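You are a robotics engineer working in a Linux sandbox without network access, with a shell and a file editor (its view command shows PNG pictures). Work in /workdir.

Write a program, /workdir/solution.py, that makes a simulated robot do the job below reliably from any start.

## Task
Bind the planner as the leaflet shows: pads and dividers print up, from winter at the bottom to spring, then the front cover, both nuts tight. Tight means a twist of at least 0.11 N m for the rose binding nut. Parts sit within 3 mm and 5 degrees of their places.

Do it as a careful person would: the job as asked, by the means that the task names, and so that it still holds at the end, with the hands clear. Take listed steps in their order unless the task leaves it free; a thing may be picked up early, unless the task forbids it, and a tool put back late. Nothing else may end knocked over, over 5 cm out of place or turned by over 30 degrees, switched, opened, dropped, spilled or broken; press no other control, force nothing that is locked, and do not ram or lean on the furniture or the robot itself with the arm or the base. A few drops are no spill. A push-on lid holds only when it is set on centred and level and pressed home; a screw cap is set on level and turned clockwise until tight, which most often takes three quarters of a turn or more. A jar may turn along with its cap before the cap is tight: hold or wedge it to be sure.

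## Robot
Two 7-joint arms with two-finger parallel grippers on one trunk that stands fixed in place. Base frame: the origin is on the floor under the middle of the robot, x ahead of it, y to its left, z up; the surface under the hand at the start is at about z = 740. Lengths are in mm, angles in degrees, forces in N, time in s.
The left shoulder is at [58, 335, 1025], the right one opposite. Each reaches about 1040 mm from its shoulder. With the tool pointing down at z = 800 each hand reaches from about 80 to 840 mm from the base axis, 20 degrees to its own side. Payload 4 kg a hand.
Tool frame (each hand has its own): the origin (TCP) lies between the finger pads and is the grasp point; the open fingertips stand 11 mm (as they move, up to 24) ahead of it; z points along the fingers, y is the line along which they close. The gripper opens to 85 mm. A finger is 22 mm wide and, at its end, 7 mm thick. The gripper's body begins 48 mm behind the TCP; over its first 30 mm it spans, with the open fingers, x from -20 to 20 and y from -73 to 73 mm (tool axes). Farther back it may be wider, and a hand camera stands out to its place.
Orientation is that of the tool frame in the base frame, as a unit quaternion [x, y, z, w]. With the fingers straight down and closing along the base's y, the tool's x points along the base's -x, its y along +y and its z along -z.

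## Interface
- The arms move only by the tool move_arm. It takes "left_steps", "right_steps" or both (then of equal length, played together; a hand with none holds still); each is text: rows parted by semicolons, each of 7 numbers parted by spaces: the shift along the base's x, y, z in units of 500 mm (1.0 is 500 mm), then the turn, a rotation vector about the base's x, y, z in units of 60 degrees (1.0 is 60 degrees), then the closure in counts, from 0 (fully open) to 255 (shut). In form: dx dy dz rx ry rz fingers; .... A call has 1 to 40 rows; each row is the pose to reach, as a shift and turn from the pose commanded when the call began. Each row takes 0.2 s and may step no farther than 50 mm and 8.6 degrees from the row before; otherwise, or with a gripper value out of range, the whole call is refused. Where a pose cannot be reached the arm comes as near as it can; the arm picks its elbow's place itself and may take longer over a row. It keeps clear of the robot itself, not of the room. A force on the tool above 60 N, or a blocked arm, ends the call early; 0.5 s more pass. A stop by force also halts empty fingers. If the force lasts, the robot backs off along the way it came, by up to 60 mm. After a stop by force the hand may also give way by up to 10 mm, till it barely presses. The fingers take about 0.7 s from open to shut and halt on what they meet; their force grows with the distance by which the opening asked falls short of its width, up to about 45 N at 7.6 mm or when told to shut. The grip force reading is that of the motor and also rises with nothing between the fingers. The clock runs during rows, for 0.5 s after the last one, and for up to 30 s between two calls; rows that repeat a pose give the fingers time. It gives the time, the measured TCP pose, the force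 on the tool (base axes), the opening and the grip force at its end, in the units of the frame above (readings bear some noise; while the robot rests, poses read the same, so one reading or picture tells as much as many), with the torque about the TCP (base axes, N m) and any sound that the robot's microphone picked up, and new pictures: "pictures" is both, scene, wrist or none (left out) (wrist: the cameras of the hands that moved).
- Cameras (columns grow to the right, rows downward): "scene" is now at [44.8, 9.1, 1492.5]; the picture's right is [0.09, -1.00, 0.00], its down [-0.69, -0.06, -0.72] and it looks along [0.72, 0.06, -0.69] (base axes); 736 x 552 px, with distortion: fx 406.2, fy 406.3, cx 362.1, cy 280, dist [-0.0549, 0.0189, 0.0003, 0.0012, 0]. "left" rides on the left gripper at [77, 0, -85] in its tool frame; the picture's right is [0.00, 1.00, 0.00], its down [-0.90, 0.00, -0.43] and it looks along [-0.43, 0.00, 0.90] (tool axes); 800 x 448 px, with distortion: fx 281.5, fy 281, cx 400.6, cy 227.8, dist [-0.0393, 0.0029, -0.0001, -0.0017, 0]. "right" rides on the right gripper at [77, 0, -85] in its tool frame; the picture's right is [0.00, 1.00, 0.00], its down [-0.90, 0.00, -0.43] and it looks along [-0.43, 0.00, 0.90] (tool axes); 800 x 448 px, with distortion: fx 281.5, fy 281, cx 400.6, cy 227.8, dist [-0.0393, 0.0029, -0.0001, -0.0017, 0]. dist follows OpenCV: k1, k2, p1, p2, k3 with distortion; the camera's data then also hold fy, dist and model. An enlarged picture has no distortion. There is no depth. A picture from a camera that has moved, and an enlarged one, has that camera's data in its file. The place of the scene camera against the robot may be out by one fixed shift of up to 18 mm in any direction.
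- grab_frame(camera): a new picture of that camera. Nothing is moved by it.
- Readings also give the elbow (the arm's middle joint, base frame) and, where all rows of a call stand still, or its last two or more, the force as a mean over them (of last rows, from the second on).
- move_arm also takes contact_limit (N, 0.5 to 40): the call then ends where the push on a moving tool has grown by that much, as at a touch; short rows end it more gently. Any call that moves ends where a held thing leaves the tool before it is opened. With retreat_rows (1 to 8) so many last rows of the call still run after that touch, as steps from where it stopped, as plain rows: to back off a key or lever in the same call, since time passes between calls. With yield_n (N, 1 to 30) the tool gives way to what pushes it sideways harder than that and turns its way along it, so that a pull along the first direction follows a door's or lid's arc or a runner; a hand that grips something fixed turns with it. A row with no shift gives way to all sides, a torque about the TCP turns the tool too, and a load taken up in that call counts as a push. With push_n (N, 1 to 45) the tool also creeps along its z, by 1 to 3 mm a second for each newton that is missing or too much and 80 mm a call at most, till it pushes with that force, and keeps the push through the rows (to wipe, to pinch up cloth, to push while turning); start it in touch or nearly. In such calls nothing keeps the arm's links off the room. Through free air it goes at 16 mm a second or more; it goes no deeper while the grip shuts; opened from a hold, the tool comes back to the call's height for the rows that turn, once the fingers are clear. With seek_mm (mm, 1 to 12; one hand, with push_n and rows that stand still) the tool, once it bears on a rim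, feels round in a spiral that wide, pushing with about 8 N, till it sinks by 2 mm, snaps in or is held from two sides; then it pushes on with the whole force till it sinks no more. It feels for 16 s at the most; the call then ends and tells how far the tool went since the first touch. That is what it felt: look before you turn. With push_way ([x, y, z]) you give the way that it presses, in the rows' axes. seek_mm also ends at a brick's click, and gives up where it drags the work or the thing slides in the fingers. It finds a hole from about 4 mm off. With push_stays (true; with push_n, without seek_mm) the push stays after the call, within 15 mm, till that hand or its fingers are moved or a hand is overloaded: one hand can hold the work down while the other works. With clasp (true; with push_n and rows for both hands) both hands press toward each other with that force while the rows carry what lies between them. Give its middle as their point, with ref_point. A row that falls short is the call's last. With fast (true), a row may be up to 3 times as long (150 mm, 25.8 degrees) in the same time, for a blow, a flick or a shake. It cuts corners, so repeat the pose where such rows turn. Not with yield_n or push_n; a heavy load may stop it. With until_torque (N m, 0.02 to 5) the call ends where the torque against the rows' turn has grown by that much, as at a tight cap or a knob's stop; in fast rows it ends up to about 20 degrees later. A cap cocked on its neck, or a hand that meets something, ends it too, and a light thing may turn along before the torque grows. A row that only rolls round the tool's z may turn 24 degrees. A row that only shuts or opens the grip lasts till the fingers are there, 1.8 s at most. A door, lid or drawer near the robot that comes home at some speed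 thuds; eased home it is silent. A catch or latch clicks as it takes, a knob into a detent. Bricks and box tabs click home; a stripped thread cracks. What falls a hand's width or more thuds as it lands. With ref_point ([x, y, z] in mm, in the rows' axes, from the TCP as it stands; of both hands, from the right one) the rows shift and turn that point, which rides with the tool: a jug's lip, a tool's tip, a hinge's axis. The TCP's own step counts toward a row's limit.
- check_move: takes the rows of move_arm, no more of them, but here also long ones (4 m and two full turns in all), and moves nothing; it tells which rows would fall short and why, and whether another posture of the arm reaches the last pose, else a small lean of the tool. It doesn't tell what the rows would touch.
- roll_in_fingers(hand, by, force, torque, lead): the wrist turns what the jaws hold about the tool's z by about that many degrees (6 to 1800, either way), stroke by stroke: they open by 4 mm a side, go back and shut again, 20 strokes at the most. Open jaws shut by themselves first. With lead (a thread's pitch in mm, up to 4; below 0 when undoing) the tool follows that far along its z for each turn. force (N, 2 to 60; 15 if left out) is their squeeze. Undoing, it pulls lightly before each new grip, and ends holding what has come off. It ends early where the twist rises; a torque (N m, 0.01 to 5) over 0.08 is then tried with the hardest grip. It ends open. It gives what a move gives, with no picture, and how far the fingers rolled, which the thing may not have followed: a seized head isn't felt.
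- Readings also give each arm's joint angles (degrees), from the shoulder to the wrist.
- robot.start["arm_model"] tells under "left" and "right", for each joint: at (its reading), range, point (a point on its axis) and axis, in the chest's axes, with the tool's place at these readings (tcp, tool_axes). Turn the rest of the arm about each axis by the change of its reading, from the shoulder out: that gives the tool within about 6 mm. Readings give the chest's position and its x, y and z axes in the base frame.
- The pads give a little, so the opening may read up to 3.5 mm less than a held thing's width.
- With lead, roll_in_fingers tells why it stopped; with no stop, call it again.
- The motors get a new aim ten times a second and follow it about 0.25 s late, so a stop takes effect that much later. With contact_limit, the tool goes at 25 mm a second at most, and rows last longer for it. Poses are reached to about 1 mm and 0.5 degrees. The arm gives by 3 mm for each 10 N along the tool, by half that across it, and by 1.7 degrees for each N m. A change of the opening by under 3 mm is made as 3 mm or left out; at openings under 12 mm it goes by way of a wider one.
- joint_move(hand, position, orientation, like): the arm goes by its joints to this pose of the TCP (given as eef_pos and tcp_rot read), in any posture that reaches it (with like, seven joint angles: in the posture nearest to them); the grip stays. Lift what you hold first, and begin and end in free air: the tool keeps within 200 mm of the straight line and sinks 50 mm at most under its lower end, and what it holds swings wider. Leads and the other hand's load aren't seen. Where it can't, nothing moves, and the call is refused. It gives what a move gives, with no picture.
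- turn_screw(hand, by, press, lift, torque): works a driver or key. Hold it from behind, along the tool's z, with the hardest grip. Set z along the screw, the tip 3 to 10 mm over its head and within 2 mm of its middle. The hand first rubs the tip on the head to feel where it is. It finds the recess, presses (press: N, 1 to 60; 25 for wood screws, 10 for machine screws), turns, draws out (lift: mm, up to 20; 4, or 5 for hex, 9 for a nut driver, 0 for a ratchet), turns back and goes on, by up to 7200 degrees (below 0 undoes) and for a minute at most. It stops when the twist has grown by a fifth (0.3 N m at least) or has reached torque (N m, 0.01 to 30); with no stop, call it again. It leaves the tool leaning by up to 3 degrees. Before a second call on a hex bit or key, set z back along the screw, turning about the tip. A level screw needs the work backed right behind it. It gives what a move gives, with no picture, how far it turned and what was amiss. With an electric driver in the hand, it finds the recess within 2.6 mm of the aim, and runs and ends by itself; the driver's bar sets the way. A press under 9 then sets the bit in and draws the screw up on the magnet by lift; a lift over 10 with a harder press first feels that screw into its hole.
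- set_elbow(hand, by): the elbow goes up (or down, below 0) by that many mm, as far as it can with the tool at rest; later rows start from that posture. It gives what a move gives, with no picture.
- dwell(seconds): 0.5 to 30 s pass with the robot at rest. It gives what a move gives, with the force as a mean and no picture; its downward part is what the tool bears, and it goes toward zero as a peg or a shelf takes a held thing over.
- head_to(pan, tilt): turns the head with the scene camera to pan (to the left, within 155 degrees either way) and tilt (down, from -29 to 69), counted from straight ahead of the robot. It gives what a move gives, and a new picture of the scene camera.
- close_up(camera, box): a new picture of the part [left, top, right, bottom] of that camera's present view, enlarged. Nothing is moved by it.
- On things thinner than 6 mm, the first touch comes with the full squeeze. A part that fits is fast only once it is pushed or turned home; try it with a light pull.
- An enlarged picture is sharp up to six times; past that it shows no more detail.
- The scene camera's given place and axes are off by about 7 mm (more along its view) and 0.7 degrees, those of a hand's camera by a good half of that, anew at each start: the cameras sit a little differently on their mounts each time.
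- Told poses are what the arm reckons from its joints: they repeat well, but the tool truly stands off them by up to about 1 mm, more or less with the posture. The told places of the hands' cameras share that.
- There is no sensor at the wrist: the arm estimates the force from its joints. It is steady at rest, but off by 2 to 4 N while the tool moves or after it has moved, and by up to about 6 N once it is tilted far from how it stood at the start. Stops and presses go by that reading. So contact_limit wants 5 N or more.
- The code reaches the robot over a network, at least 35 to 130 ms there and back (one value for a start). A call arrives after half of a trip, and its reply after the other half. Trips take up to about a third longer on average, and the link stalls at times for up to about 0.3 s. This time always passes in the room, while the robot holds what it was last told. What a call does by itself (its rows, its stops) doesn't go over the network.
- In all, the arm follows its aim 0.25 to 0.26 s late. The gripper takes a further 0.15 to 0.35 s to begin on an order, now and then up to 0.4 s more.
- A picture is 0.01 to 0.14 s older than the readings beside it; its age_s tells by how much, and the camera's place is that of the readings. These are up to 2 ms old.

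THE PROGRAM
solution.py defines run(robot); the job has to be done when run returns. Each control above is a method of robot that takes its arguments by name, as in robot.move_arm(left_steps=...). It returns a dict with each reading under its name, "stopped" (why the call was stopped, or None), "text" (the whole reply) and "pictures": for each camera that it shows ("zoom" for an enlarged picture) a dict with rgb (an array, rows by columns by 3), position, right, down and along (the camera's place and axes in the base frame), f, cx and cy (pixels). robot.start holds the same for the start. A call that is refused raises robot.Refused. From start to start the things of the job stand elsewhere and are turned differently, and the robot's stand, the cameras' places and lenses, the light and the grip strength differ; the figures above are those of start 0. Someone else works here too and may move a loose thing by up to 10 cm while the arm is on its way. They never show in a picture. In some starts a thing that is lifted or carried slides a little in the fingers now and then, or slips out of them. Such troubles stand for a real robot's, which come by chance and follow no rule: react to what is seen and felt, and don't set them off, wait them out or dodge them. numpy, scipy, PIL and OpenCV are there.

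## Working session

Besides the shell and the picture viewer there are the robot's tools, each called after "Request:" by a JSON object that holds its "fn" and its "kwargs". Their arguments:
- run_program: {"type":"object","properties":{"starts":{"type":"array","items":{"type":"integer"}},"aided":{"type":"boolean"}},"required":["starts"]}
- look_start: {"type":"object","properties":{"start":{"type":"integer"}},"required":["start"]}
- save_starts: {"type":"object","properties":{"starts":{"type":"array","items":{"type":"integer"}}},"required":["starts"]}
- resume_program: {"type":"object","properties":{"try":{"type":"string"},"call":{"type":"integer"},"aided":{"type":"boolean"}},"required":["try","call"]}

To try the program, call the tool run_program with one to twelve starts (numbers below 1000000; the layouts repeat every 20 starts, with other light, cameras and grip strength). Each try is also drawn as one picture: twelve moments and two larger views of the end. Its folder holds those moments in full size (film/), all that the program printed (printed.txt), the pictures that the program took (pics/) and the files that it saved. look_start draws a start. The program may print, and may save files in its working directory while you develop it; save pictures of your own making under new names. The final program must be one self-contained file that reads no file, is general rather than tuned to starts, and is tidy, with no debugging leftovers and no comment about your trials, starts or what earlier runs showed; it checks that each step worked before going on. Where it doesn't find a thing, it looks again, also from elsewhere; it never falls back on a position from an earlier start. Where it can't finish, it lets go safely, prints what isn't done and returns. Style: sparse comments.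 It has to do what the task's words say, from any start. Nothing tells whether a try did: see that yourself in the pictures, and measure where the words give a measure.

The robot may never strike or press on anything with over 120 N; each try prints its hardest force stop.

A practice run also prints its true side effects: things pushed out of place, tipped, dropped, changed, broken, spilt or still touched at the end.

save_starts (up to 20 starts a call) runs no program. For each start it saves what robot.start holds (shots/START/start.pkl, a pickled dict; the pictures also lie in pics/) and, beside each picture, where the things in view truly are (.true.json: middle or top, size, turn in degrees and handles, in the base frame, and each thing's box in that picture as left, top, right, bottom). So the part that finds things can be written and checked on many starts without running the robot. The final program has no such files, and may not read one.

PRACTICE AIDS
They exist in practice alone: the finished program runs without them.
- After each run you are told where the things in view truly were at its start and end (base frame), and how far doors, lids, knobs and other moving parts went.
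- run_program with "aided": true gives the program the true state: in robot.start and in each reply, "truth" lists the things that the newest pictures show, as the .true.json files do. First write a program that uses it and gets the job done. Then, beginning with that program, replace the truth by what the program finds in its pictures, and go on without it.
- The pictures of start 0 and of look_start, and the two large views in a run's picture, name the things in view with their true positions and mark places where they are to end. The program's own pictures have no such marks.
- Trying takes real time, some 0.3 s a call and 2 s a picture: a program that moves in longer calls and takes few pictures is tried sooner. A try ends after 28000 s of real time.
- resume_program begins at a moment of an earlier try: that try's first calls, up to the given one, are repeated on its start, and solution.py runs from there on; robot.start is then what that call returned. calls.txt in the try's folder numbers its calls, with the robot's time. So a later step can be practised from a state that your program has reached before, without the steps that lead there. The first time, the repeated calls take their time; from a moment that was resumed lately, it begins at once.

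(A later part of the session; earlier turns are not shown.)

View /workdir/v/a.png

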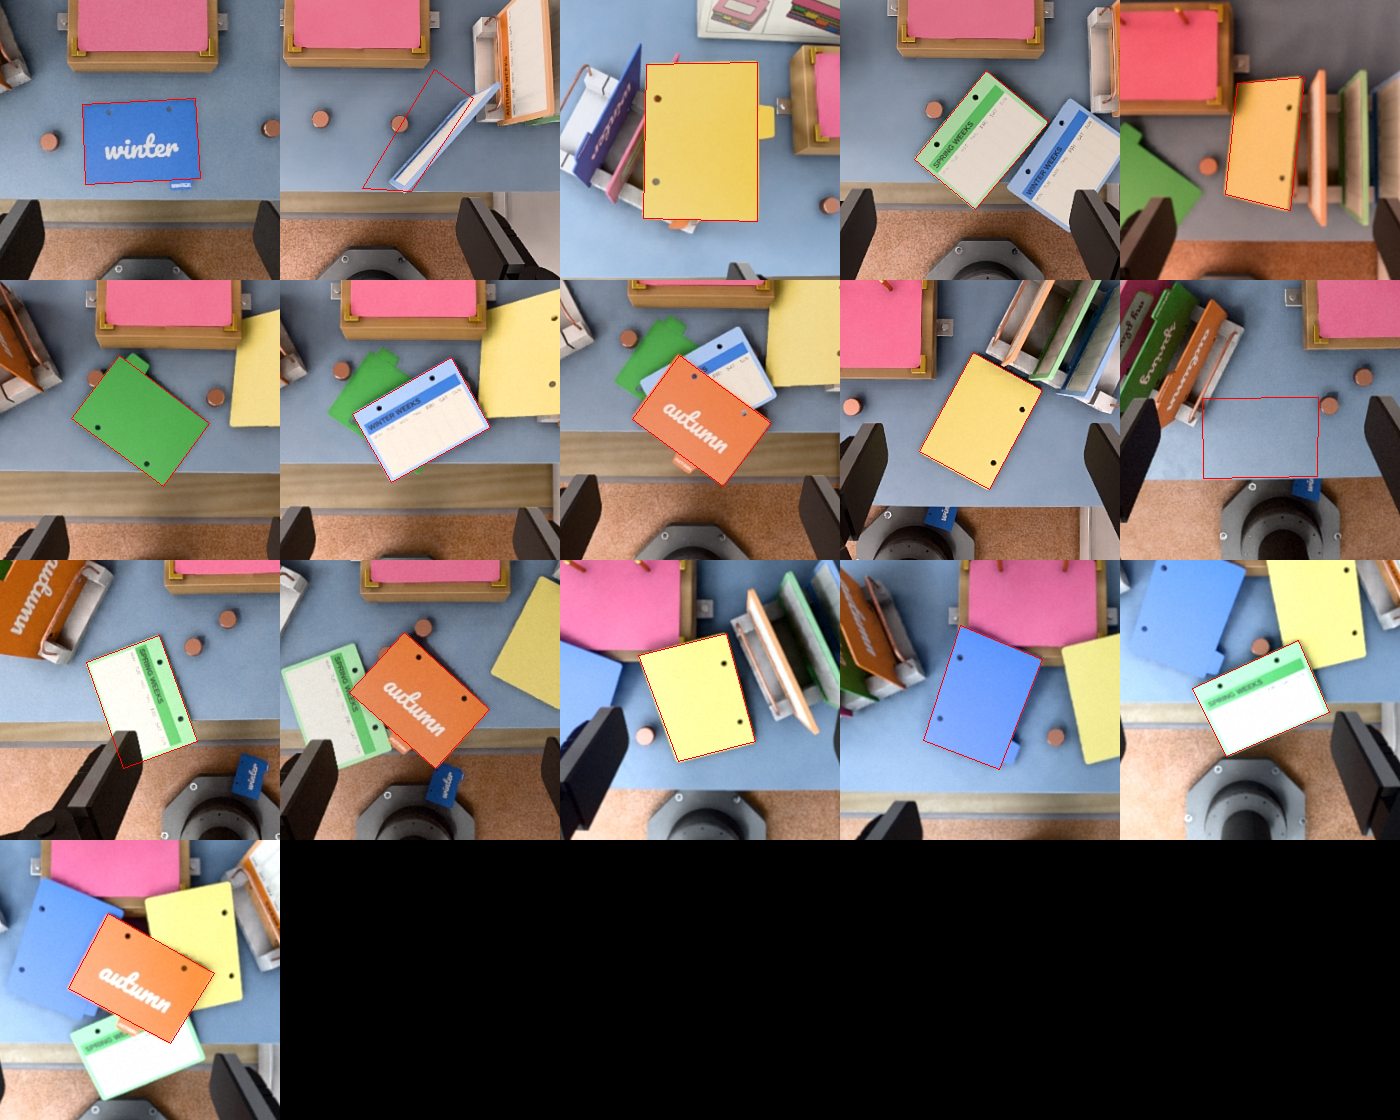

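```bash
cd /workdir; ls; ls dev runs; wc -l dev/sol.py; sed -n 1,420p dev/sol.py
```

```text
dev
pics
runs
shots
solution.py
start0
v
dev:
base.py
brief.sh
data.py
dbg.py
e1.py
e2.py
e3.py
e4.py
e5.py
e6.py
e7.py
e8.py
e9.py
kin.py
lay.py
layouts.pkl
logs.py
mont.py
p1.py
sol.py
sol_v1.py
t1.py
t2.py
t3.py
t4.py
t5.py
t6.py
t7.py
ut.py
vis.py
vis2.py
vis3.py

runs:
002_start0
003_start2
004_start4
005_start2
006_start2
007_start2
008_start0
008_start1
008_start3
008_start5
009_start3
010_start1
010_start3
011_start3
012_start0
012_start1
012_start5
013_start12
014_start11
014_start16
014_start18
014_start9
1161 dev/sol.py
"""Binds the season planner: nine sheets onto the two posts, then both nuts."""
from collections import namedtuple
from itertools import permutations

import cv2
import numpy as np
from scipy.optimize import least_squares, linear_sum_assignment
from scipy.spatial.transform import Rotation

X, Y, Z = np.eye(3)

# Sizes in mm, heights in the base frame.
TABLE = 740.0
JIG_TOP, POST_TOP, SLOT_FLOOR = TABLE + 38, TABLE + 77, TABLE + 8
BACK_COVER = np.array([113.0, 158.0])
POST_AHEAD, POST_GAP, HOLE, SLOT_PITCH = 41.5, 80.0, 3.9, 40.0
NUT_RADIUS, NUT_FACE, NUT_HEIGHT, THREAD_PITCH = 11.5, 10.52, 12.0, 1.0

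Sheet = namedtuple("Sheet", "name colour length depth thick")
SEASONS = {"winter": "blue", "autumn": "orange", "summer": "yellow", "spring": "green"}
PADS = [Sheet(season + " pad", colour, 150, 105, 5) for season, colour in SEASONS.items()]
DIVIDERS = [Sheet(season + " divider", colour, 150, 105, 2) for season, colour in SEASONS.items()]
FRONT_COVER = Sheet("front cover", "pink", 158, 113, 3)
ORDER = [sheet for pair in zip(PADS, DIVIDERS) for sheet in pair] + [FRONT_COVER]

# Colour: hue, its full and its last tolerance, least and full chroma.
COLOURS = {
    "orange": (24, 8, 16, 0.1, 0.45), "yellow": (50, 10, 20, 0.1, 0.4), "green": (130, 25, 55, 0.04, 0.2),
    "blue": (218, 15, 40, 0.12, 0.36), "pink": (338, 15, 35, 0.1, 0.35), "gold": (41, 10, 20, 0.15, 0.4),
    "rose": (17, 10, 20, 0.03, 0.14),
}
TABLE_TINT = np.array([0.83, 1.0, 1.2])

# The hand, in tool axes.
CAMERA = np.array([77.0, 0.0, -85.0])
WRIST, FINGERTIP, FINGER_HALF = 309.5, 23.7, 11.0
REACH = 710.0
SHUT, LOOSE = 0.0, 34.0
ELBOW_UP = [7, 45, 0, 70, 0, 70, -7]


class Retry(Exception):
    """A step did not work and may be tried again."""


class Stuck(Exception):
    """The job cannot be finished."""


# ---------------------------------------------------------------- geometry

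def unit(v):
    return np.asarray(v, float) / np.linalg.norm(v)


def turn(axis, degrees):
    return Rotation.from_rotvec(unit(axis) * degrees, degrees=True).as_matrix()


def turn_between(start, end):
    return Rotation.from_matrix(end @ start.T).as_rotvec(degrees=True)


def heading(degrees):
    return turn(Z, degrees) @ X


def bearing(v):
    return np.degrees(np.arctan2(v[1], v[0]))


def level(v):
    return v * (1, 1, 0)


def frame(z, y):
    return np.column_stack([np.cross(y, z), y, z])


def leaning(lean, yaw=0.0):
    """Tool pointing down, tipped forward by `lean`, with its camera on the far side."""
    return turn(Z, yaw) @ turn(Y, -lean) @ frame(-Z, -Y)


def plane(origin, a, b, half_a, half_b, step):
    """Grid of points, rows along a and columns along b."""
    rows, cols = (np.arange(-round(h / step), round(h / step) + 1) * step for h in (half_a, half_b))
    return origin + rows[:, None, None] * a + cols[None, :, None] * b


def ramp(values, low, high):
    return np.clip((values - low) / (high - low), 0, 1)


def peak(score):
    return np.unravel_index(np.argmax(score), score.shape)


def disc(radius, step, inner=-1.0):
    span = np.arange(-np.ceil(radius / step), np.ceil(radius / step) + 1) * step
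    r = np.hypot(span[:, None], span)
    mask = ((r <= radius) & (r >= inner)).astype(np.float32)
    return mask / mask.sum()


# ---------------------------------------------------------------- pictures

class Eye:
    """Corrections for one camera: its mount (shift and turn in camera axes) and its colour gains."""

    def __init__(self):
        self.mount, self.gain = np.zeros(6), np.ones(3, np.float32)

    def balance(self, view):
        grid = plane(np.array([700, 0, TABLE]), X, Y, 160, 450, 4)
        seen = view.sample(cv2.GaussianBlur(view.raw, (0, 0), 2), grid)[view.sees(grid)]
        seen = seen[(seen.min(1) > 0.12) & (seen.max(1) < 0.95)]
        tints = np.log(seen / seen[:, 1:2] / TABLE_TINT)[:, ::2]
        counts, reds, blues = np.histogram2d(*tints.T, 60, [[-0.6, 0.6]] * 2)
        row, col = peak(cv2.GaussianBlur(counts, (0, 0), 1.5))
        gain = np.exp(-np.array([reds[row] + 0.01, 0, blues[col] + 0.01]))
        self.gain = (gain / gain.mean()).astype(np.float32)


class View:
    """A picture with its camera."""

    def __init__(self, picture, eye):
        self.eye = eye
        self.raw = np.asarray(picture["rgb"], np.float32) / 255
        self.size = np.array(self.raw.shape[1::-1])
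        self.told_at = np.array(picture["position"], float)
        axes = np.array([picture[key] for key in ("right", "down", "along")], float).T
        self.told_axes = Rotation.from_matrix(axes).as_matrix()
        self.focal = np.array([picture["f"], picture.get("fy") or picture["f"]], float)
        self.centre = np.array([picture["cx"], picture["cy"]], float)
        self.dist = np.zeros(5) if picture.get("dist") is None else np.array(picture["dist"], float)

    @property
    def at(self):
        return self.told_at + self.told_axes @ self.eye.mount[:3]

    @property
    def axes(self):
        return self.told_axes @ Rotation.from_rotvec(self.eye.mount[3:], degrees=True).as_matrix()

    def rgb(self, blur=0.7):
        return cv2.GaussianBlur(self.raw * self.eye.gain, (0, 0), blur)

    def project(self, points):
        d = (np.asarray(points, float) - self.at) @ self.axes
        x, y = (np.clip(d[..., i] / np.maximum(d[..., 2], 1), -2, 2) for i in (0, 1))
        k1, k2, p1, p2, k3 = self.dist
        r = x * x + y * y
        g = 1 + r * (k1 + r * (k2 + r * k3))
        bent = [x * g + 2 * p1 * x * y + p2 * (r + 2 * x * x), y * g + p1 * (r + 2 * y * y) + 2 * p2 * x * y]
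        return self.centre + self.focal * np.stack(bent, -1)

    def sees(self, points, margin=2):
        uv = self.project(points)
        return np.all((uv > margin) & (uv < self.size - 1 - margin), axis=-1)

    def sample(self, image, points):
        """The image at a rows x columns array of points."""
        uv = self.project(points).astype(np.float32)
        return cv2.remap(image, uv[..., 0], uv[..., 1], cv2.INTER_LINEAR)

    def likeness(self, colour):
        hue, saturation, value = cv2.split(cv2.cvtColor(self.rgb(), cv2.COLOR_RGB2HSV))
        middle, near, far, least, full = COLOURS[colour]
        off = np.abs((hue - middle + 180) % 360 - 180)
        return (ramp(off, far, near) * ramp(saturation * value, least, full)).astype(np.float32)

    def rescaled(self, points, factor):
        """The points moved along their lines of sight."""
        return self.at + (points - self.at) * factor


def find_jig(views):
    """Middle and yaw of the pink back cover, or None."""
    grid = plane(np.array([720, 0, JIG_TOP]), X, Y, 300, 450, 2)
    best, found = 0.7, None
    for view in views:
        pink = (view.sample(view.likeness("pink"), grid) > 0.5).astype(np.uint8)
        pink = cv2.morphologyEx(pink, cv2.MORPH_OPEN, np.ones((5, 5), np.uint8))
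        for outline in cv2.findContours(pink, cv2.RETR_EXTERNAL, cv2.CHAIN_APPROX_NONE)[0]:
            (col, row), size, angle = cv2.minAreaRect(outline)
            size = 2 * np.array(size) + 2
            fit = 4 * cv2.contourArea(outline) / size.prod() - np.abs(np.sort(size) / BACK_COVER - 1).sum()
            if fit > best:
                yaw = -angle + (90 if size[0] < size[1] else 0)
                best, found = fit, (grid[0, 0] + 2 * (row * X + col * Y), (yaw + 90) % 180 - 90)
    return found


def cover_rim(view, centre, yaw):
    """Points on the back cover's outline as the view sees it, and their outward normals."""
    spots = []
    for sign in (-1, 1):
        spots += [(sign * BACK_COVER[0] / 2, s, 0, sign, 0, 0) for s in np.linspace(-58, 58, 16)]
        spots += [(s, sign * BACK_COVER[1] / 2, 0, 0, sign, 0) for s in np.linspace(-36, 36, 12)]
    points, normals = np.array(spots).reshape(-1, 2, 3).transpose(1, 0, 2) @ turn(Z, yaw).T
    facing = np.sum((view.at - centre - points) * normals, 1) > 0
    return centre + points - FRONT_COVER.thick * facing[:, None] * Z, normals


def mark_rim(view, centre, yaw, reach):
    """Where the picture shows that outline: which points, their pixels, and mm per pixel across it."""
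    rgb = view.rgb(0.5)
    pink = np.minimum(rgb[..., 0], rgb[..., 2] + 0.1) - rgb[..., 1]
    points, normals = cover_rim(view, centre, yaw)
    offsets = np.linspace(-reach, reach, 81)
    rays = points[:, None] + offsets[None, :, None] * normals[:, None]
    profiles = view.sample(pink, rays)
    slopes = cv2.GaussianBlur(np.gradient(profiles, axis=1), (0, 1), 2.5)
    used = (profiles[:, :6].mean(1) > 0.08) & (profiles[:, -6:].mean(1) < 0.03) & view.sees(rays).all(1)
    points = (points + offsets[np.argmin(slopes, 1), None] * normals)[used]
    along = view.project(points + np.cross(Z, normals[used])) - view.project(points)
    return used, view.project(points), along[:, ::-1] * (1, -1) / np.sum(along ** 2, 1, keepdims=True)


def calibrate(views, eyes, centre, yaw):
    """Fits the jig's pose and the cameras' mounts to the back cover's outline; also gives the misfit."""
    prior = state = np.r_[centre, yaw, 0, np.zeros(6 * len(eyes))]
    spread = np.r_[50, 50, 1, 20, 0.5, np.tile([3, 3, 5, 0.4, 0.4, 0.4], len(eyes))]

    def misfit(values, marks):
        for eye, mount in zip(eyes, values[5:].reshape(-1, 6)):
            eye.mount = mount.copy()
        parts = []
        for view, (used, pixels, across) in zip(views, marks):
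            points, normals = cover_rim(view, values[:3], values[3])
            parts.append(np.sum((view.project((points + values[4] * normals)[used]) - pixels) * across, 1))
        return np.r_[np.concatenate(parts) / 2, (values - prior) / spread]

    for reach in (18, 6, 3):
        marks = [mark_rim(view, state[:3], state[3], reach) for view in views]
        state = least_squares(misfit, state, args=(marks,), loss="soft_l1", f_scale=0.3).x
        errors = 2 * np.abs(misfit(state, marks)[:-len(state)])
    enough = np.mean([used.mean() for used, _, _ in marks]) > 0.4
    return np.r_[state[:2], JIG_TOP], state[3], np.median(errors) if enough else np.inf


def edge_scores(views, likes, sheet, centre, yaw, reach, step):
    """How well the top edge of the sheet, standing at each place round `centre`, fits the views."""
    along, across = heading(yaw), heading(yaw + 90)
    origin = np.r_[centre[:2], SLOT_FLOOR + sheet.depth]
    half, rim = round(sheet.length / 2 / step), round((sheet.length / 2 + 8) / step)
    grid = plane(origin, along, across, (round(reach[0] / step) + rim) * step, reach[1], step)
    rows = np.arange(rim, len(grid) - rim)
    gap = max(2.0, 1.5 * step)
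    total = 0
    for view, like in zip(views, likes):
        side = np.clip((view.at - grid[0]) @ across / 3, -1, 1)
        inner = view.sample(like, grid - side[:, None] * across * max(0, sheet.thick - gap) / 2)
        low, high = (view.sample(like, grid + s * across * (sheet.thick + gap) / 2) for s in (-1, 1))
        sums = np.cumsum(inner - (low * (1 + side) + high * (1 - side)) / 2, 0)
        total = total + 2 * (sums[rows + half] - sums[rows - half]) - (sums[rows + rim] - sums[rows - rim])
    return (total / (2 * half * len(views))).astype(np.float32), grid[rows]


def find_slots(views, slots, centre, yaws, reach, step=2.0):
    """Best place for a row of slots, given as offset: sheets it may hold. Score, middle, yaw, single scores."""
    sheets = [sheet for sheet in ORDER if any(sheet in options for options in slots.values())]
    likes = {sheet: [view.likeness(sheet.colour) for view in views] for sheet in sheets}
    margin = round(max(map(abs, slots)) / step)
    best = (-np.inf,)
    for yaw in yaws:
        maps = {}
        for sheet in sheets:
            score, places = edge_scores(views, likes[sheet], sheet, centre, yaw, (reach, reach + margin * step), step)
            maps[sheet] = (score + cv2.dilate(score, np.ones((1, 3), np.uint8))) / 2
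        cols = np.arange(margin, places.shape[1] - margin)
        each = {(u, sheet): maps[sheet][:, cols + round(u / step)] for u in slots for sheet in slots[u]}
        total = np.mean([np.max([each[u, sheet] for sheet in slots[u]], 0) for u in slots], 0)
        row, col = peak(total)
        if total[row, col] > best[0]:
            best = total[row, col], places[row, cols[col]], yaw, {key: s[row, col] for key, s in each.items()}
    return best


def find_edge(view, sheet, centre, yaw):
    """One standing sheet near that place: score, middle of its top edge, yaw."""
    likes = [view.likeness(sheet.colour)]
    best = (-np.inf,)
    for trial in yaw + np.arange(-5, 5.1, 0.5):
        score, places = edge_scores([view], likes, sheet, centre, trial, (20, 14), 0.5)
        if score.max() > best[0]:
            best = score.max(), places[peak(score)], trial
    return best


def fit_rim(view, centre, a, b, radii):
    """Circle where the plain colour at radii[0] ends on the way to radii[-1]: middle, radius, share found."""
    angles = np.linspace(0, 2 * np.pi, 48, endpoint=False)
    spokes = np.column_stack([np.cos(angles), np.sin(angles)])
    smooth = view.rgb(1.0)
    for _ in range(2):
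        profiles = view.sample(smooth, centre + (spokes @ [a, b])[:, None] * radii[None, :, None])
        slope = np.linalg.norm(np.gradient(profiles, axis=1), axis=2)
        crest = (slope >= np.roll(slope, 1, 1)) & (slope >= np.roll(slope, -1, 1))
        crest &= slope > np.maximum(0.3 * slope.max(1, keepdims=True), 0.2 * np.median(slope.max(1)))
        found = radii[np.argmax(crest, 1)]
        fit = least_squares(lambda c, rim: np.linalg.norm(rim - c[:2], axis=1) - c[2], [0, 0, np.median(found)],
                            args=(spokes * found[:, None],), loss="cauchy", f_scale=0.15)
        centre = centre + fit.x[:2] @ [a, b]
    return centre, fit.x[2], np.mean(np.abs(fit.fun) < 0.3)


def find_holes(view, middle, a, b):
    """The two punched holes near `middle` in the plane of a and b, in the order of b, or None."""
    step = 0.5
    grid = plane(middle, a, b, 34, 76, step)
    flat = cv2.GaussianBlur(view.sample(view.rgb(), grid), (0, 0), 0.8)
    slope = np.sqrt(sum(np.sum(np.gradient(flat, axis=k) ** 2, 2) for k in (0, 1)))
    slope = np.tanh(slope / (4 * np.median(slope) + 0.02)).astype(np.float32)
    score = cv2.filter2D(slope, -1, disc(HOLE + 0.5, step, HOLE - 0.5)) - cv2.filter2D(slope, -1, disc(8, step, 6))
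    score *= view.sees(grid, 20)
    spots = np.argwhere((score == cv2.dilate(score, np.ones((9, 9), np.uint8))) & (score > 0.2))
    best, found = 0.35, None
    for one, two in permutations(spots, 2):
        rows, cols = step * (two - one)
        if cols > 2 * abs(rows) and abs(np.hypot(rows, cols) - POST_GAP) < 4:
            between = np.linspace(one, two, 60)[8:-8].round().astype(int)
            merit = min(score[tuple(one)], score[tuple(two)]) - slope[tuple(between.T)].mean()
            if merit > best:
                best, found = merit, (grid[tuple(one)], grid[tuple(two)])
    if found is None:
        return None
    holes = np.array([fit_rim(view, hole, a, b, np.linspace(6, 2, 41))[0] for hole in found])
    return view.rescaled(holes, POST_GAP / np.linalg.norm(holes[1] - holes[0]))


def find_tip(view, guess):
    """Middle of a post's gold tip near `guess`, or None."""
    step, below = 0.1, 2.0
    grid = plane(guess - below * Z, X, Y, 9, 9, step)
    gold = view.sample(view.likeness("gold"), grid)
    ring = disc(4.2, step, 3.2)
    span = (np.arange(len(ring)) - len(ring) // 2) * step
    away = unit(level(guess - view.at))
    ring *= span[:, None] * away[0] + span * away[1] > -1.5
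    score = cv2.filter2D(gold, -1, disc(2.9, step)) - cv2.filter2D(gold, -1, ring / ring.sum())
    return grid[peak(score)] + below * Z if score.max() > 0.5 else None


def sheet_rise(view, sheet, middle, a, b):
    """How far the sheet's face lies above the plane through its holes' `middle`, told by its width."""
    offsets = np.linspace(-8, 8, 65)
    width = sheet.length + 0.5
    for sign in (-1, 1):
        points = middle + np.linspace(-8, 3, 12)[:, None] * a + sign * sheet.length / 2 * b
        profile = view.sample(view.rgb(), points[:, None] + sign * offsets[None, :, None] * b).mean(0)
        unlike = np.linalg.norm(profile - profile[:8].mean(0), axis=1)
        width += offsets[np.argmax(unlike > max(0.06, 0.35 * unlike[:52].max()))]
    return (view.at[2] - middle[2]) * (1 - sheet.length / width)


def shows_print(view, middle, a, b):
    face = view.sample(view.rgb(), plane(middle - 38 * a, a, b, 20, 50, 1))
    margin = np.median(view.sample(view.rgb(), plane(middle, a, b, 3, 25, 1)), (0, 1))
    return np.mean(np.linalg.norm(face - margin, axis=2) > 0.22) > 0.08


def outline(sheet, grow=0.0, count=8):
    """Points round the sheet in its own frame (x along the long edges), and their outward normals."""
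    half = np.array([sheet.length, sheet.depth, 0]) / 2
    steps = (np.arange(count) + 0.5) / count * 2 - 1
    spots = [(sign * side + share * along, sign * side)
             for side, along in ((X, Y), (Y, X)) for sign in (-1, 1) for share in steps]
    points, normals = np.array(spots).transpose(1, 0, 2)
    return points * (half + grow), normals


def find_stray(views, sheet, low, high, hidden=()):
    """The sheet lying or leaning any way with its middle between `low` and `high`: score, middle, axes."""
    maps = []
    for view in views:
        colour, rgb = view.likeness(sheet.colour), view.rgb()
        for corners in hidden:
            cv2.fillConvexPoly(colour, cv2.convexHull(view.project(corners).astype(np.int32)), 0)
        white = ramp(rgb.min(2), 0.45, 0.6) * ramp(np.ptp(rgb, axis=2), 0.2, 0.12) * (sheet not in DIVIDERS)
        maps.append(np.dstack([colour, np.maximum(colour, 0.6 * white)]).astype(np.float32))
    body = plane(np.zeros(3), X, Y, 48, 24, 24).reshape(-1, 3)

    def rate(middles, turns, blurred, width):
        inner, outer = outline(sheet, -width)[0], outline(sheet, 1.3 * width)[0]
        points = middles[:, None] + np.r_[inner, outer, body] @ turns.as_matrix().transpose(0, 2, 1)
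        seen = np.mean([view.sample(image, points) for view, image in zip(views, blurred)], 0)
        rim, beyond, face = np.split(seen, [len(inner), 2 * len(inner)], 1)
        sunk = np.maximum(TABLE - 3 - points[..., 2], 0)[:, :len(inner)].mean(1)
        outside = np.any((middles < low) | (middles > high), 1)
        return rim[..., 0].mean(1) - beyond[..., 0].mean(1) + face[..., 1].mean(1) / 2 - sunk / 50 - outside

    rng = np.random.default_rng(0)
    middles = low + (high - low) * rng.random((30000, 3)) ** (1, 1, 2)
    tilts = rng.normal(0, 1, (len(middles), 3)) * (1, 1, 0) * rng.uniform(0, 1.2, (len(middles), 1))
    turns = Rotation.from_rotvec(tilts) * Rotation.from_rotvec(rng.uniform(0, np.pi, (len(middles), 1)) * Z)
    for keep, width, rounds in ((500, 12, 30), (150, 6, 50), (40, 3, 100), (10, 2, 150)):
        blurred = [cv2.GaussianBlur(image, (0, 0), width / 3) for image in maps]
        scores = rate(middles, turns, blurred, width)
        best = np.argsort(-scores)[:keep]
        middles, turns, scores = middles[best], turns[best], scores[best]
        for _ in range(rounds):
            steps = rng.normal(0, width, (keep, 6)) * rng.uniform(0.1, 1.2, (keep, 1))
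            trials = middles + steps[:, :3], Rotation.from_rotvec(steps[:, 3:], degrees=True) * turns
            marks = rate(*trials, blurred, width)
            better = (marks > scores)[:, None]
            middles, scores = np.where(better, trials[0], middles), np.maximum(marks, scores)
            turns = Rotation.from_quat(np.where(better, trials[1].as_quat(), turns.as_quat()))
    best = np.argmax(scores)
    return scores[best], middles[best], turns[best].as_matrix()


def find_nuts(views, floor):
    """Nut-sized rose spots resting at that height, as (score, place), the best first."""
    step = 1.5
    grid = plane(np.array([700, 0, floor + 8]), X, Y, 240, 480, step)
    scores, seen = [], []
    for view in views:
```

```bash
cd /workdir; sed -n 420,800p dev/sol.py
```

```text
    for view in views:
        rose = view.sample(view.likeness("rose"), grid)
        score = cv2.filter2D(rose, -1, disc(10, step)) - 1.5 * cv2.filter2D(rose, -1, disc(23, step, 17))
        seen.append(view.sees(grid, 8))
        scores.append(np.maximum(score, 0) * seen[-1])
    score = cv2.GaussianBlur(np.sum(scores, 0) / np.maximum(np.sum(seen, 0), 1), (0, 0), 1)
    spots = np.argwhere((score == cv2.dilate(score, np.ones((17, 17), np.uint8))) & (score > 0.4))
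    return sorted(((score[tuple(s)], grid[tuple(s)] - 8 * Z) for s in spots), key=lambda spot: -spot[0])


def find_nut_face(view, guess, reach):
    """Middle of a nut's round upper face near `guess`, or None."""
    step = 0.25
    rim = round(13 / step)
    grid = plane(guess, X, Y, reach + 13, reach + 13, step)
    flat = cv2.GaussianBlur(view.sample(view.rgb(), grid), (0, 0), 1.3)
    slope = np.sqrt(sum(np.sum(np.gradient(flat, axis=k) ** 2, 2) for k in (0, 1)))
    slope = np.minimum(slope / 0.02, 1).astype(np.float32)
    rose = view.sample(view.likeness("rose"), grid)
    score = cv2.filter2D(slope, -1, disc(12, step, 10)) + cv2.filter2D(rose - slope, -1, disc(8.5, step, 4.5))
    score = score[rim:-rim, rim:-rim]
    centre, radius, share = fit_rim(view, grid[rim:-rim, rim:-rim][peak(score)], X, Y, np.linspace(7.5, 13, 111))
    if score.max() < 0.9 or share < 0.55 or not 9 < radius < 12.5:
        return None
    return view.rescaled(centre, NUT_FACE / radius)


def shows_bore(view, middle, a, b):
    """Whether the nut's face in the plane of a and b is the one with the threaded hole."""
    grid = plane(middle, a, b, 8, 8, 0.25)
    light, r = view.sample(view.rgb(), grid).sum(2), np.linalg.norm(grid - middle, axis=2)
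    return np.percentile(light[r < 3.5], 25) < 0.65 * np.median(light[(r > 5) & (r < 8)])


def find_nut_on_edge(view, guess):
    """Middle and axis of a nut that stands on its rim near `guess`, or None."""
    step = 0.25
    grid = plane(guess, X, Y, 26, 26, step)
    rgb = view.sample(view.rgb(), grid)
    warm = cv2.morphologyEx((rgb[..., 0] > 1.1 * rgb[..., 2]).astype(np.uint8), cv2.MORPH_CLOSE, np.ones((7, 7)))
    for outline in cv2.findContours(warm, cv2.RETR_EXTERNAL, cv2.CHAIN_APPROX_NONE)[0]:
        (col, row), size, angle = cv2.minAreaRect(outline)
        if 10 < min(size) * step < 18 and 19 < max(size) * step < 27:
            return grid[0, 0] + step * (row * X + col * Y), heading(-angle + (90 if size[0] < size[1] else 0))
    return None


# ---------------------------------------------------------------- arms

class Arm:
    """One arm with its hand and camera. Poses are (place, axes) of the tool in the base frame."""

    def __init__(self, robot, name):
        self.robot, self.name = robot, name
        self.side = 1 if name == "left" else -1
        self.shoulder = np.array([58, 335 * self.side, 1025.0])
        self.reply, self.opening = robot.start, 85.0
        self.commanded = self.at, self.axes
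        self.eye = Eye()
        self.lens = View(robot.start["pictures"][name], self.eye)
        self.lens_at = self.axes.T @ (self.lens.told_at - self.at)
        self.lens_axes = self.axes.T @ self.lens.told_axes

    def read(self, key):
        return np.array(self.reply[self.name + "_" + key], float)

    @property
    def at(self):
        return self.read("eef_pos")

    @property
    def axes(self):
        return Rotation.from_quat(self.read("tcp_rot")).as_matrix()

    @property
    def width(self):
        return float(self.read("gripper_width"))

    def reaches(self, at, axes):
        return 330 < np.linalg.norm(at - WRIST * axes[:, 2] - self.shoulder) < REACH

    def facing(self, point):
        return bearing(point - self.shoulder)

    def play(self, rows, braced=False, **options):
        """Runs rows of (place, axes, opening); gives the reason for a stop, or None.

        A hand that is braced on something fixed stands off its commanded pose, so its rows count from that.
        """
        at, axes = self.commanded if braced else (self.at, self.axes)
        for first in range(0, len(rows), 40):
            text = []
            for place, turned, opening in rows[first:first + 40]:
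                numbers = np.r_[(place - at) / 500, turn_between(axes, turned) / 60]
                text.append(" ".join("%.6f" % v for v in numbers) + " %d" % round(255 * (1 - opening / 85)))
            self.reply = self.robot.move_arm(**{self.name + "_steps": ";".join(text)}, **options)
            at, axes, self.opening = place, turned, opening
            if self.reply["stopped"]:
                at, axes = self.at, self.axes
                break
        self.commanded = at, axes
        return self.reply["stopped"]

    def path(self, poses, step, swing=8.3):
        at, axes, rows = self.at, self.axes, []
        for place, turned in poses:
            spin = turn_between(axes, turned)
            count = int(np.ceil(max(np.linalg.norm(place - at) / step, np.linalg.norm(spin) / swing, 1)))
            for share in np.arange(1, count + 1) / count:
                between = Rotation.from_rotvec(spin * share, degrees=True).as_matrix() @ axes
                rows.append((at + (place - at) * share, between, self.opening))
            at, axes = place, turned
        return rows

    def go(self, *poses, step=40, settle=0):
        """Moves through the poses in free air."""
        for route in (poses, poses[-1:]):
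            rows = self.path(route, step)
            stopped = self.play(rows + rows[-1:] * settle)
            if stopped:
                break
            if np.linalg.norm(self.at - poses[-1][0]) < 5:
                return
        if stopped or np.linalg.norm(self.at - poses[-1][0]) > 12:
            raise Retry("the %s hand did not arrive (%s)" % (self.name, stopped or "out of reach"))

    def shift(self, by, **options):
        self.go((self.at + by, self.axes), **options)

    def feel(self, at, axes, limit=8, step=5):
        """Moves slowly toward a pose; tells whether something stopped the hand."""
        return bool(self.play(self.path([(at, axes)], step), contact_limit=limit))

    def grip(self, opening):
        self.play([(self.at, self.axes, opening)])

    def park(self):
        """Goes to the waiting place at its own side, with the elbow up."""
        at, axes = np.array([590, 280 * self.side, 1010.0]), leaning(0)
        for attempt in range(2):
            try:
                self.reply = self.robot.joint_move(hand=self.name, position=at.tolist(), like=ELBOW_UP,
                                                   orientation=Rotation.from_matrix(axes).as_quat().tolist())
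                break
            except self.robot.Refused:
                self.go((at, axes))
        if np.linalg.norm(self.at - at) > 12:
            raise Retry("the %s hand did not reach its waiting place" % self.name)

    def aim(self, camera_at, axes):
        """Brings the camera to that place, with the fingers out of its way."""
        self.opening = 85.0
        self.go((camera_at - axes @ CAMERA, axes), settle=2)

    def look(self):
        return View(self.robot.grab_frame(camera=self.name)["pictures"][self.name], self.eye)

    def zoom(self, point, half_width):
        lens = self.lens
        lens.told_at, lens.told_axes = self.at + self.axes @ self.lens_at, self.axes @ self.lens_axes
        half = half_width * lens.focal[0] / ((point - lens.at) @ lens.axes[:, 2]) * lens.size / lens.size[0]
        half = np.minimum(half, lens.size / 2)
        middle = np.clip(lens.project(point), half, lens.size - half)
        box = np.r_[np.maximum(middle - half, 0), np.minimum(middle + half, lens.size)]
        return View(self.robot.close_up(camera=self.name, box=box.tolist())["pictures"]["zoom"], self.eye)


def hand_points(opening):
    """Points on the outside of the hand, in tool axes."""
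    inner = opening / 2
    layers = [(FINGERTIP, 11, inner, inner + 7), (14, 11, inner, inner + 13), (0, 11, inner, inner + 13),
              (-14, 14, inner, inner + 18), (-30, 20, 0, inner + 34), (-48, 20, 0, 68), (-78, 38, 0, 68)]
    points = [(x, sign * y, z) for z, half, low, high in layers for x in (-half, 0, half)
              for y in np.linspace(low, high, 3) for sign in (-1, 1)]
    points += [(x, y, z) for x, z in ((-60, -75), (-60, -100), (60, -72), (92, -75)) for y in (-30, 0, 30)]
    return np.array(points)


def nut_grip(foot, lean, yaw, back=2.5):
    """Pose that takes a nut by its rim: the fingers' near corners just clear its floor, `back` behind its axis."""
    axes = leaning(lean, yaw)
    corner = foot - back * heading(yaw) + (1.5 + max(0, -2 * FINGER_HALF * axes[2, 0])) * Z
    return corner + FINGER_HALF * axes[:, 0] - FINGERTIP * axes[:, 2], axes


class Rack:
    """A rack of standing sheets, served by the arm on its side."""

    def __init__(self, arm, sheets, centre, yaw):
        self.arm, self.centre, self.yaw = arm, centre, yaw
        self.slots = sheets
        self.half_length = SLOT_PITCH * len(sheets) / 2 + 8
        self.print_side = -arm.side

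    def place_of(self, sheet):
        return np.r_[self.centre[:2], SLOT_FLOOR + sheet.depth] + self.slots[sheet] * heading(self.yaw + 90)

    def boxes(self):
        along, across, foot = heading(self.yaw), heading(self.yaw + 90), np.r_[self.centre[:2], 0]
        rails = [(foot + s * 56 * along, self.yaw, (12, self.half_length), TABLE + 35) for s in (-1, 1)]
        ends = [(foot + s * (self.half_length - 8) * across, self.yaw, (68, 10), TABLE + 64) for s in (-1, 1)]
        return rails + ends


Nut = namedtuple("Nut", "foot bore")


# ---------------------------------------------------------------- the job

class Job:
    def __init__(self, robot):
        self.robot = robot
        self.arms = [Arm(robot, "left"), Arm(robot, "right")]
        self.to_do = [sheet.name for sheet in ORDER] + ["left nut", "right nut"]
        self.stack_top = JIG_TOP
        self.jig, self.jig_yaw = None, 0.0
        self.racks, self.tips, self.loose_nuts, self.capped = [], {}, [], {}

    def work(self):
        self.persist(self.survey)
        for sheet in ORDER:
            self.persist(self.bind, sheet)
            self.to_do.remove(sheet.name)
        for arm in self.arms:
            self.persist(self.fit_nut, arm, tries=12)
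            self.to_do.remove(arm.name + " nut")

    def persist(self, step, *args, tries=6):
        for attempt in range(tries):
            try:
                return step(*args)
            except (Retry, self.robot.Refused) as trouble:
                reason = str(trouble)
                print("Trying again:", reason)
                self.clear_hands()
        raise Stuck(reason)

    def other(self, arm):
        return self.arms[arm is self.arms[0]]

    def post(self, side):
        return self.jig + turn(Z, self.jig_yaw) @ (POST_AHEAD, side * POST_GAP / 2, POST_TOP - JIG_TOP)

    def clear_hands(self):
        """Sets down what the hands hold and parks them, the higher one first."""
        for arm in sorted(self.arms, key=lambda a: -a.at[2]):
            try:
                if arm.opening == SHUT and arm.width > 1:
                    arm.feel(np.r_[arm.at[:2], TABLE + 20], arm.axes, limit=6)
                    arm.grip(arm.width + 9)
                    arm.shift(-45 * arm.axes[:, 2], step=10)
                elif arm.axes[2, 2] > -0.5:
                    arm.shift(-40 * arm.axes[:, 2], step=10)
                self.withdraw(arm)
            except (Retry, self.robot.Refused) as trouble:
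                print("While clearing the hands:", trouble)

    def withdraw(self, arm):
        if arm.at[2] < 955:
            back = -50 * heading(arm.facing(arm.at)) * (arm.at[0] > 680)
            arm.go((arm.at + 25 * Z, arm.axes), (np.r_[(arm.at + back)[:2], 960], arm.axes))
        arm.opening = 85.0
        arm.park()

    # ------------------------------------------------------------ finding things

    def overview(self, arm, y, x=610):
        arm.aim(np.array([x, y, 1120.0]), leaning(28))
        return arm.look()

    def watch_posts(self, arm):
        arm.aim(np.r_[min(self.post(0)[0] - 5, 810), self.jig[1], 1045], leaning(28))

    def survey(self):
        """Finds the jig, calibrates the hand cameras on it, and reads the racks."""
        for arm in self.arms:
            arm.park()
        views = {arm: [self.overview(arm, 150 * arm.side)] for arm in self.arms}
        for arm in self.arms:
            arm.eye.mount = np.zeros(6)
            arm.eye.balance(views[arm][0])
        found = find_jig(sum(views.values(), []))
        for arm in self.arms:
            found = found or find_jig([self.overview(arm, 300 * arm.side, 660)])
        if not found:
            raise Retry("the jig was not found")
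        self.jig, self.jig_yaw = found
        for arm in self.arms:
            views[arm] += [self.overview(arm, self.jig[1] + arm.side * out, 630) for out in (260, 380)]
        outlines, close = [views[arm][0] for arm in self.arms], {}
        for arm in self.arms:
            for swing in (-45, 45):
                yaw = arm.facing(self.jig) + swing * arm.side
                arm.aim(self.jig - 104 * heading(yaw) + 245 * Z, leaning(35, yaw))
                outlines.append(arm.zoom(self.jig, 160))
            self.watch_posts(arm)
            outlines.append(arm.zoom(self.jig, 130))
            close[arm] = arm.zoom(self.post(0), 65)
            self.withdraw(arm)
        self.jig, self.jig_yaw, misfit = calibrate(outlines, [arm.eye for arm in self.arms], *found)
        if misfit > 0.8:
            raise Retry("the views of the jig disagree")
        for arm in self.arms:
            tips = [find_tip(close[arm], self.post(side)) for side in (-1, 1)]
            if any(tip is None for tip in tips) or abs(np.linalg.norm(tips[1] - tips[0]) - POST_GAP) > 2:
                raise Retry("the posts were not found")
            self.tips[arm] = close[arm].rescaled(np.array(tips), POST_GAP / np.linalg.norm(tips[1] - tips[0]))
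        self.racks = self.read_racks(views, self.arms) or self.read_racks(views, self.arms[::-1])
        if not self.racks:
            raise Retry("the racks were not found")

    def read_racks(self, views, arms):
        racks = []
        for arm, sheets in zip(arms, (DIVIDERS + [FRONT_COVER], PADS)):
            offsets = (np.arange(len(sheets)) - (len(sheets) - 1) / 2) * SLOT_PITCH
            near = np.array([700, self.jig[1] + 280 * arm.side])
            _, centre, yaw, each = find_slots(views[arm], dict.fromkeys(offsets, sheets), near,
                                              np.arange(-51, 52, 3), 160)
            scores = np.array([[each[offset, sheet] for offset in offsets] for sheet in sheets])
            rows, cols = linear_sum_assignment(-scores)
            if scores[rows, cols].mean() < 0.18 or scores[rows, cols].min() < 0.04:
                return None
            racks.append(Rack(arm, dict(zip(sheets, offsets[cols])), centre, yaw))
        return racks

    def refind_rack(self, rack):
        """Looks for a rack that is not where it was, by the sheets still in it."""
        arm = rack.arm
        self.withdraw(arm)
        views = [self.overview(arm, rack.centre[1] + arm.side * out, 630) for out in (-120, 0, 70)]
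        slots = {offset: [sheet] for sheet, offset in rack.slots.items() if sheet.name in self.to_do}
        score, centre, yaw, _ = find_slots(views, slots, rack.centre, rack.yaw + np.arange(-36, 37, 3), 130)
        if score > 0.15:
            rack.centre, rack.yaw = centre, yaw

    # ------------------------------------------------------------ sheets

    def bind(self, sheet):
        rack = next(rack for rack in self.racks if sheet in rack.slots)
        hold = self.pick_sheet(rack, sheet)
        self.carry_sheet(rack.arm, sheet, hold)
        self.thread_sheet(rack, sheet, hold)

    def edge_grip(self, arm, top, yaw):
        for lean in range(25):
            axes = leaning(lean, yaw)
            if arm.reaches(top + 50 * Z - 3 * axes[:, 2], axes):
                break
        return top - 3 * axes[:, 2], axes

    def pick_sheet(self, rack, sheet):
        """Lifts the sheet from its slot; gives its holes' middle and its axes in the tool frame."""
        arm = rack.arm
        top, yaw = rack.place_of(sheet), rack.yaw
        for attempt in range(6):
            at, axes = self.edge_grip(arm, top, yaw)
            arm.opening = 85.0
            arm.go((at + 48 * Z, axes), settle=2)
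            score, seen, seen_yaw = find_edge(arm.look(), sheet, top, yaw)
            if score < 0.35:
                self.refind_rack(rack)
                top, yaw = rack.place_of(sheet), rack.yaw
                continue
            steady = abs((seen - top) @ heading(yaw + 90)) < 4 and abs(seen_yaw - yaw) < 3
            top, yaw = seen, seen_yaw
            if steady:
                break
        else:
            raise Retry("the %s was not found in its rack" % sheet.name)
        rack.yaw = yaw
        rack.centre = top - rack.slots[sheet] * heading(yaw + 90)
        at, axes = self.edge_grip(arm, top, yaw)
        arm.opening = 26.0
        arm.go((at + 48 * Z, axes), settle=3)
        if arm.feel(at, axes):
            raise Retry("the fingers met something above the %s" % sheet.name)
        score, seen, _ = find_edge(arm.look(), sheet, top, yaw)
        if score < 0.2 or abs((seen - top) @ heading(yaw + 90)) > 3:
            raise Retry("the %s is not between the fingers" % sheet.name)
        arm.grip(SHUT)
        if not self.holds(arm, sheet.thick):
```

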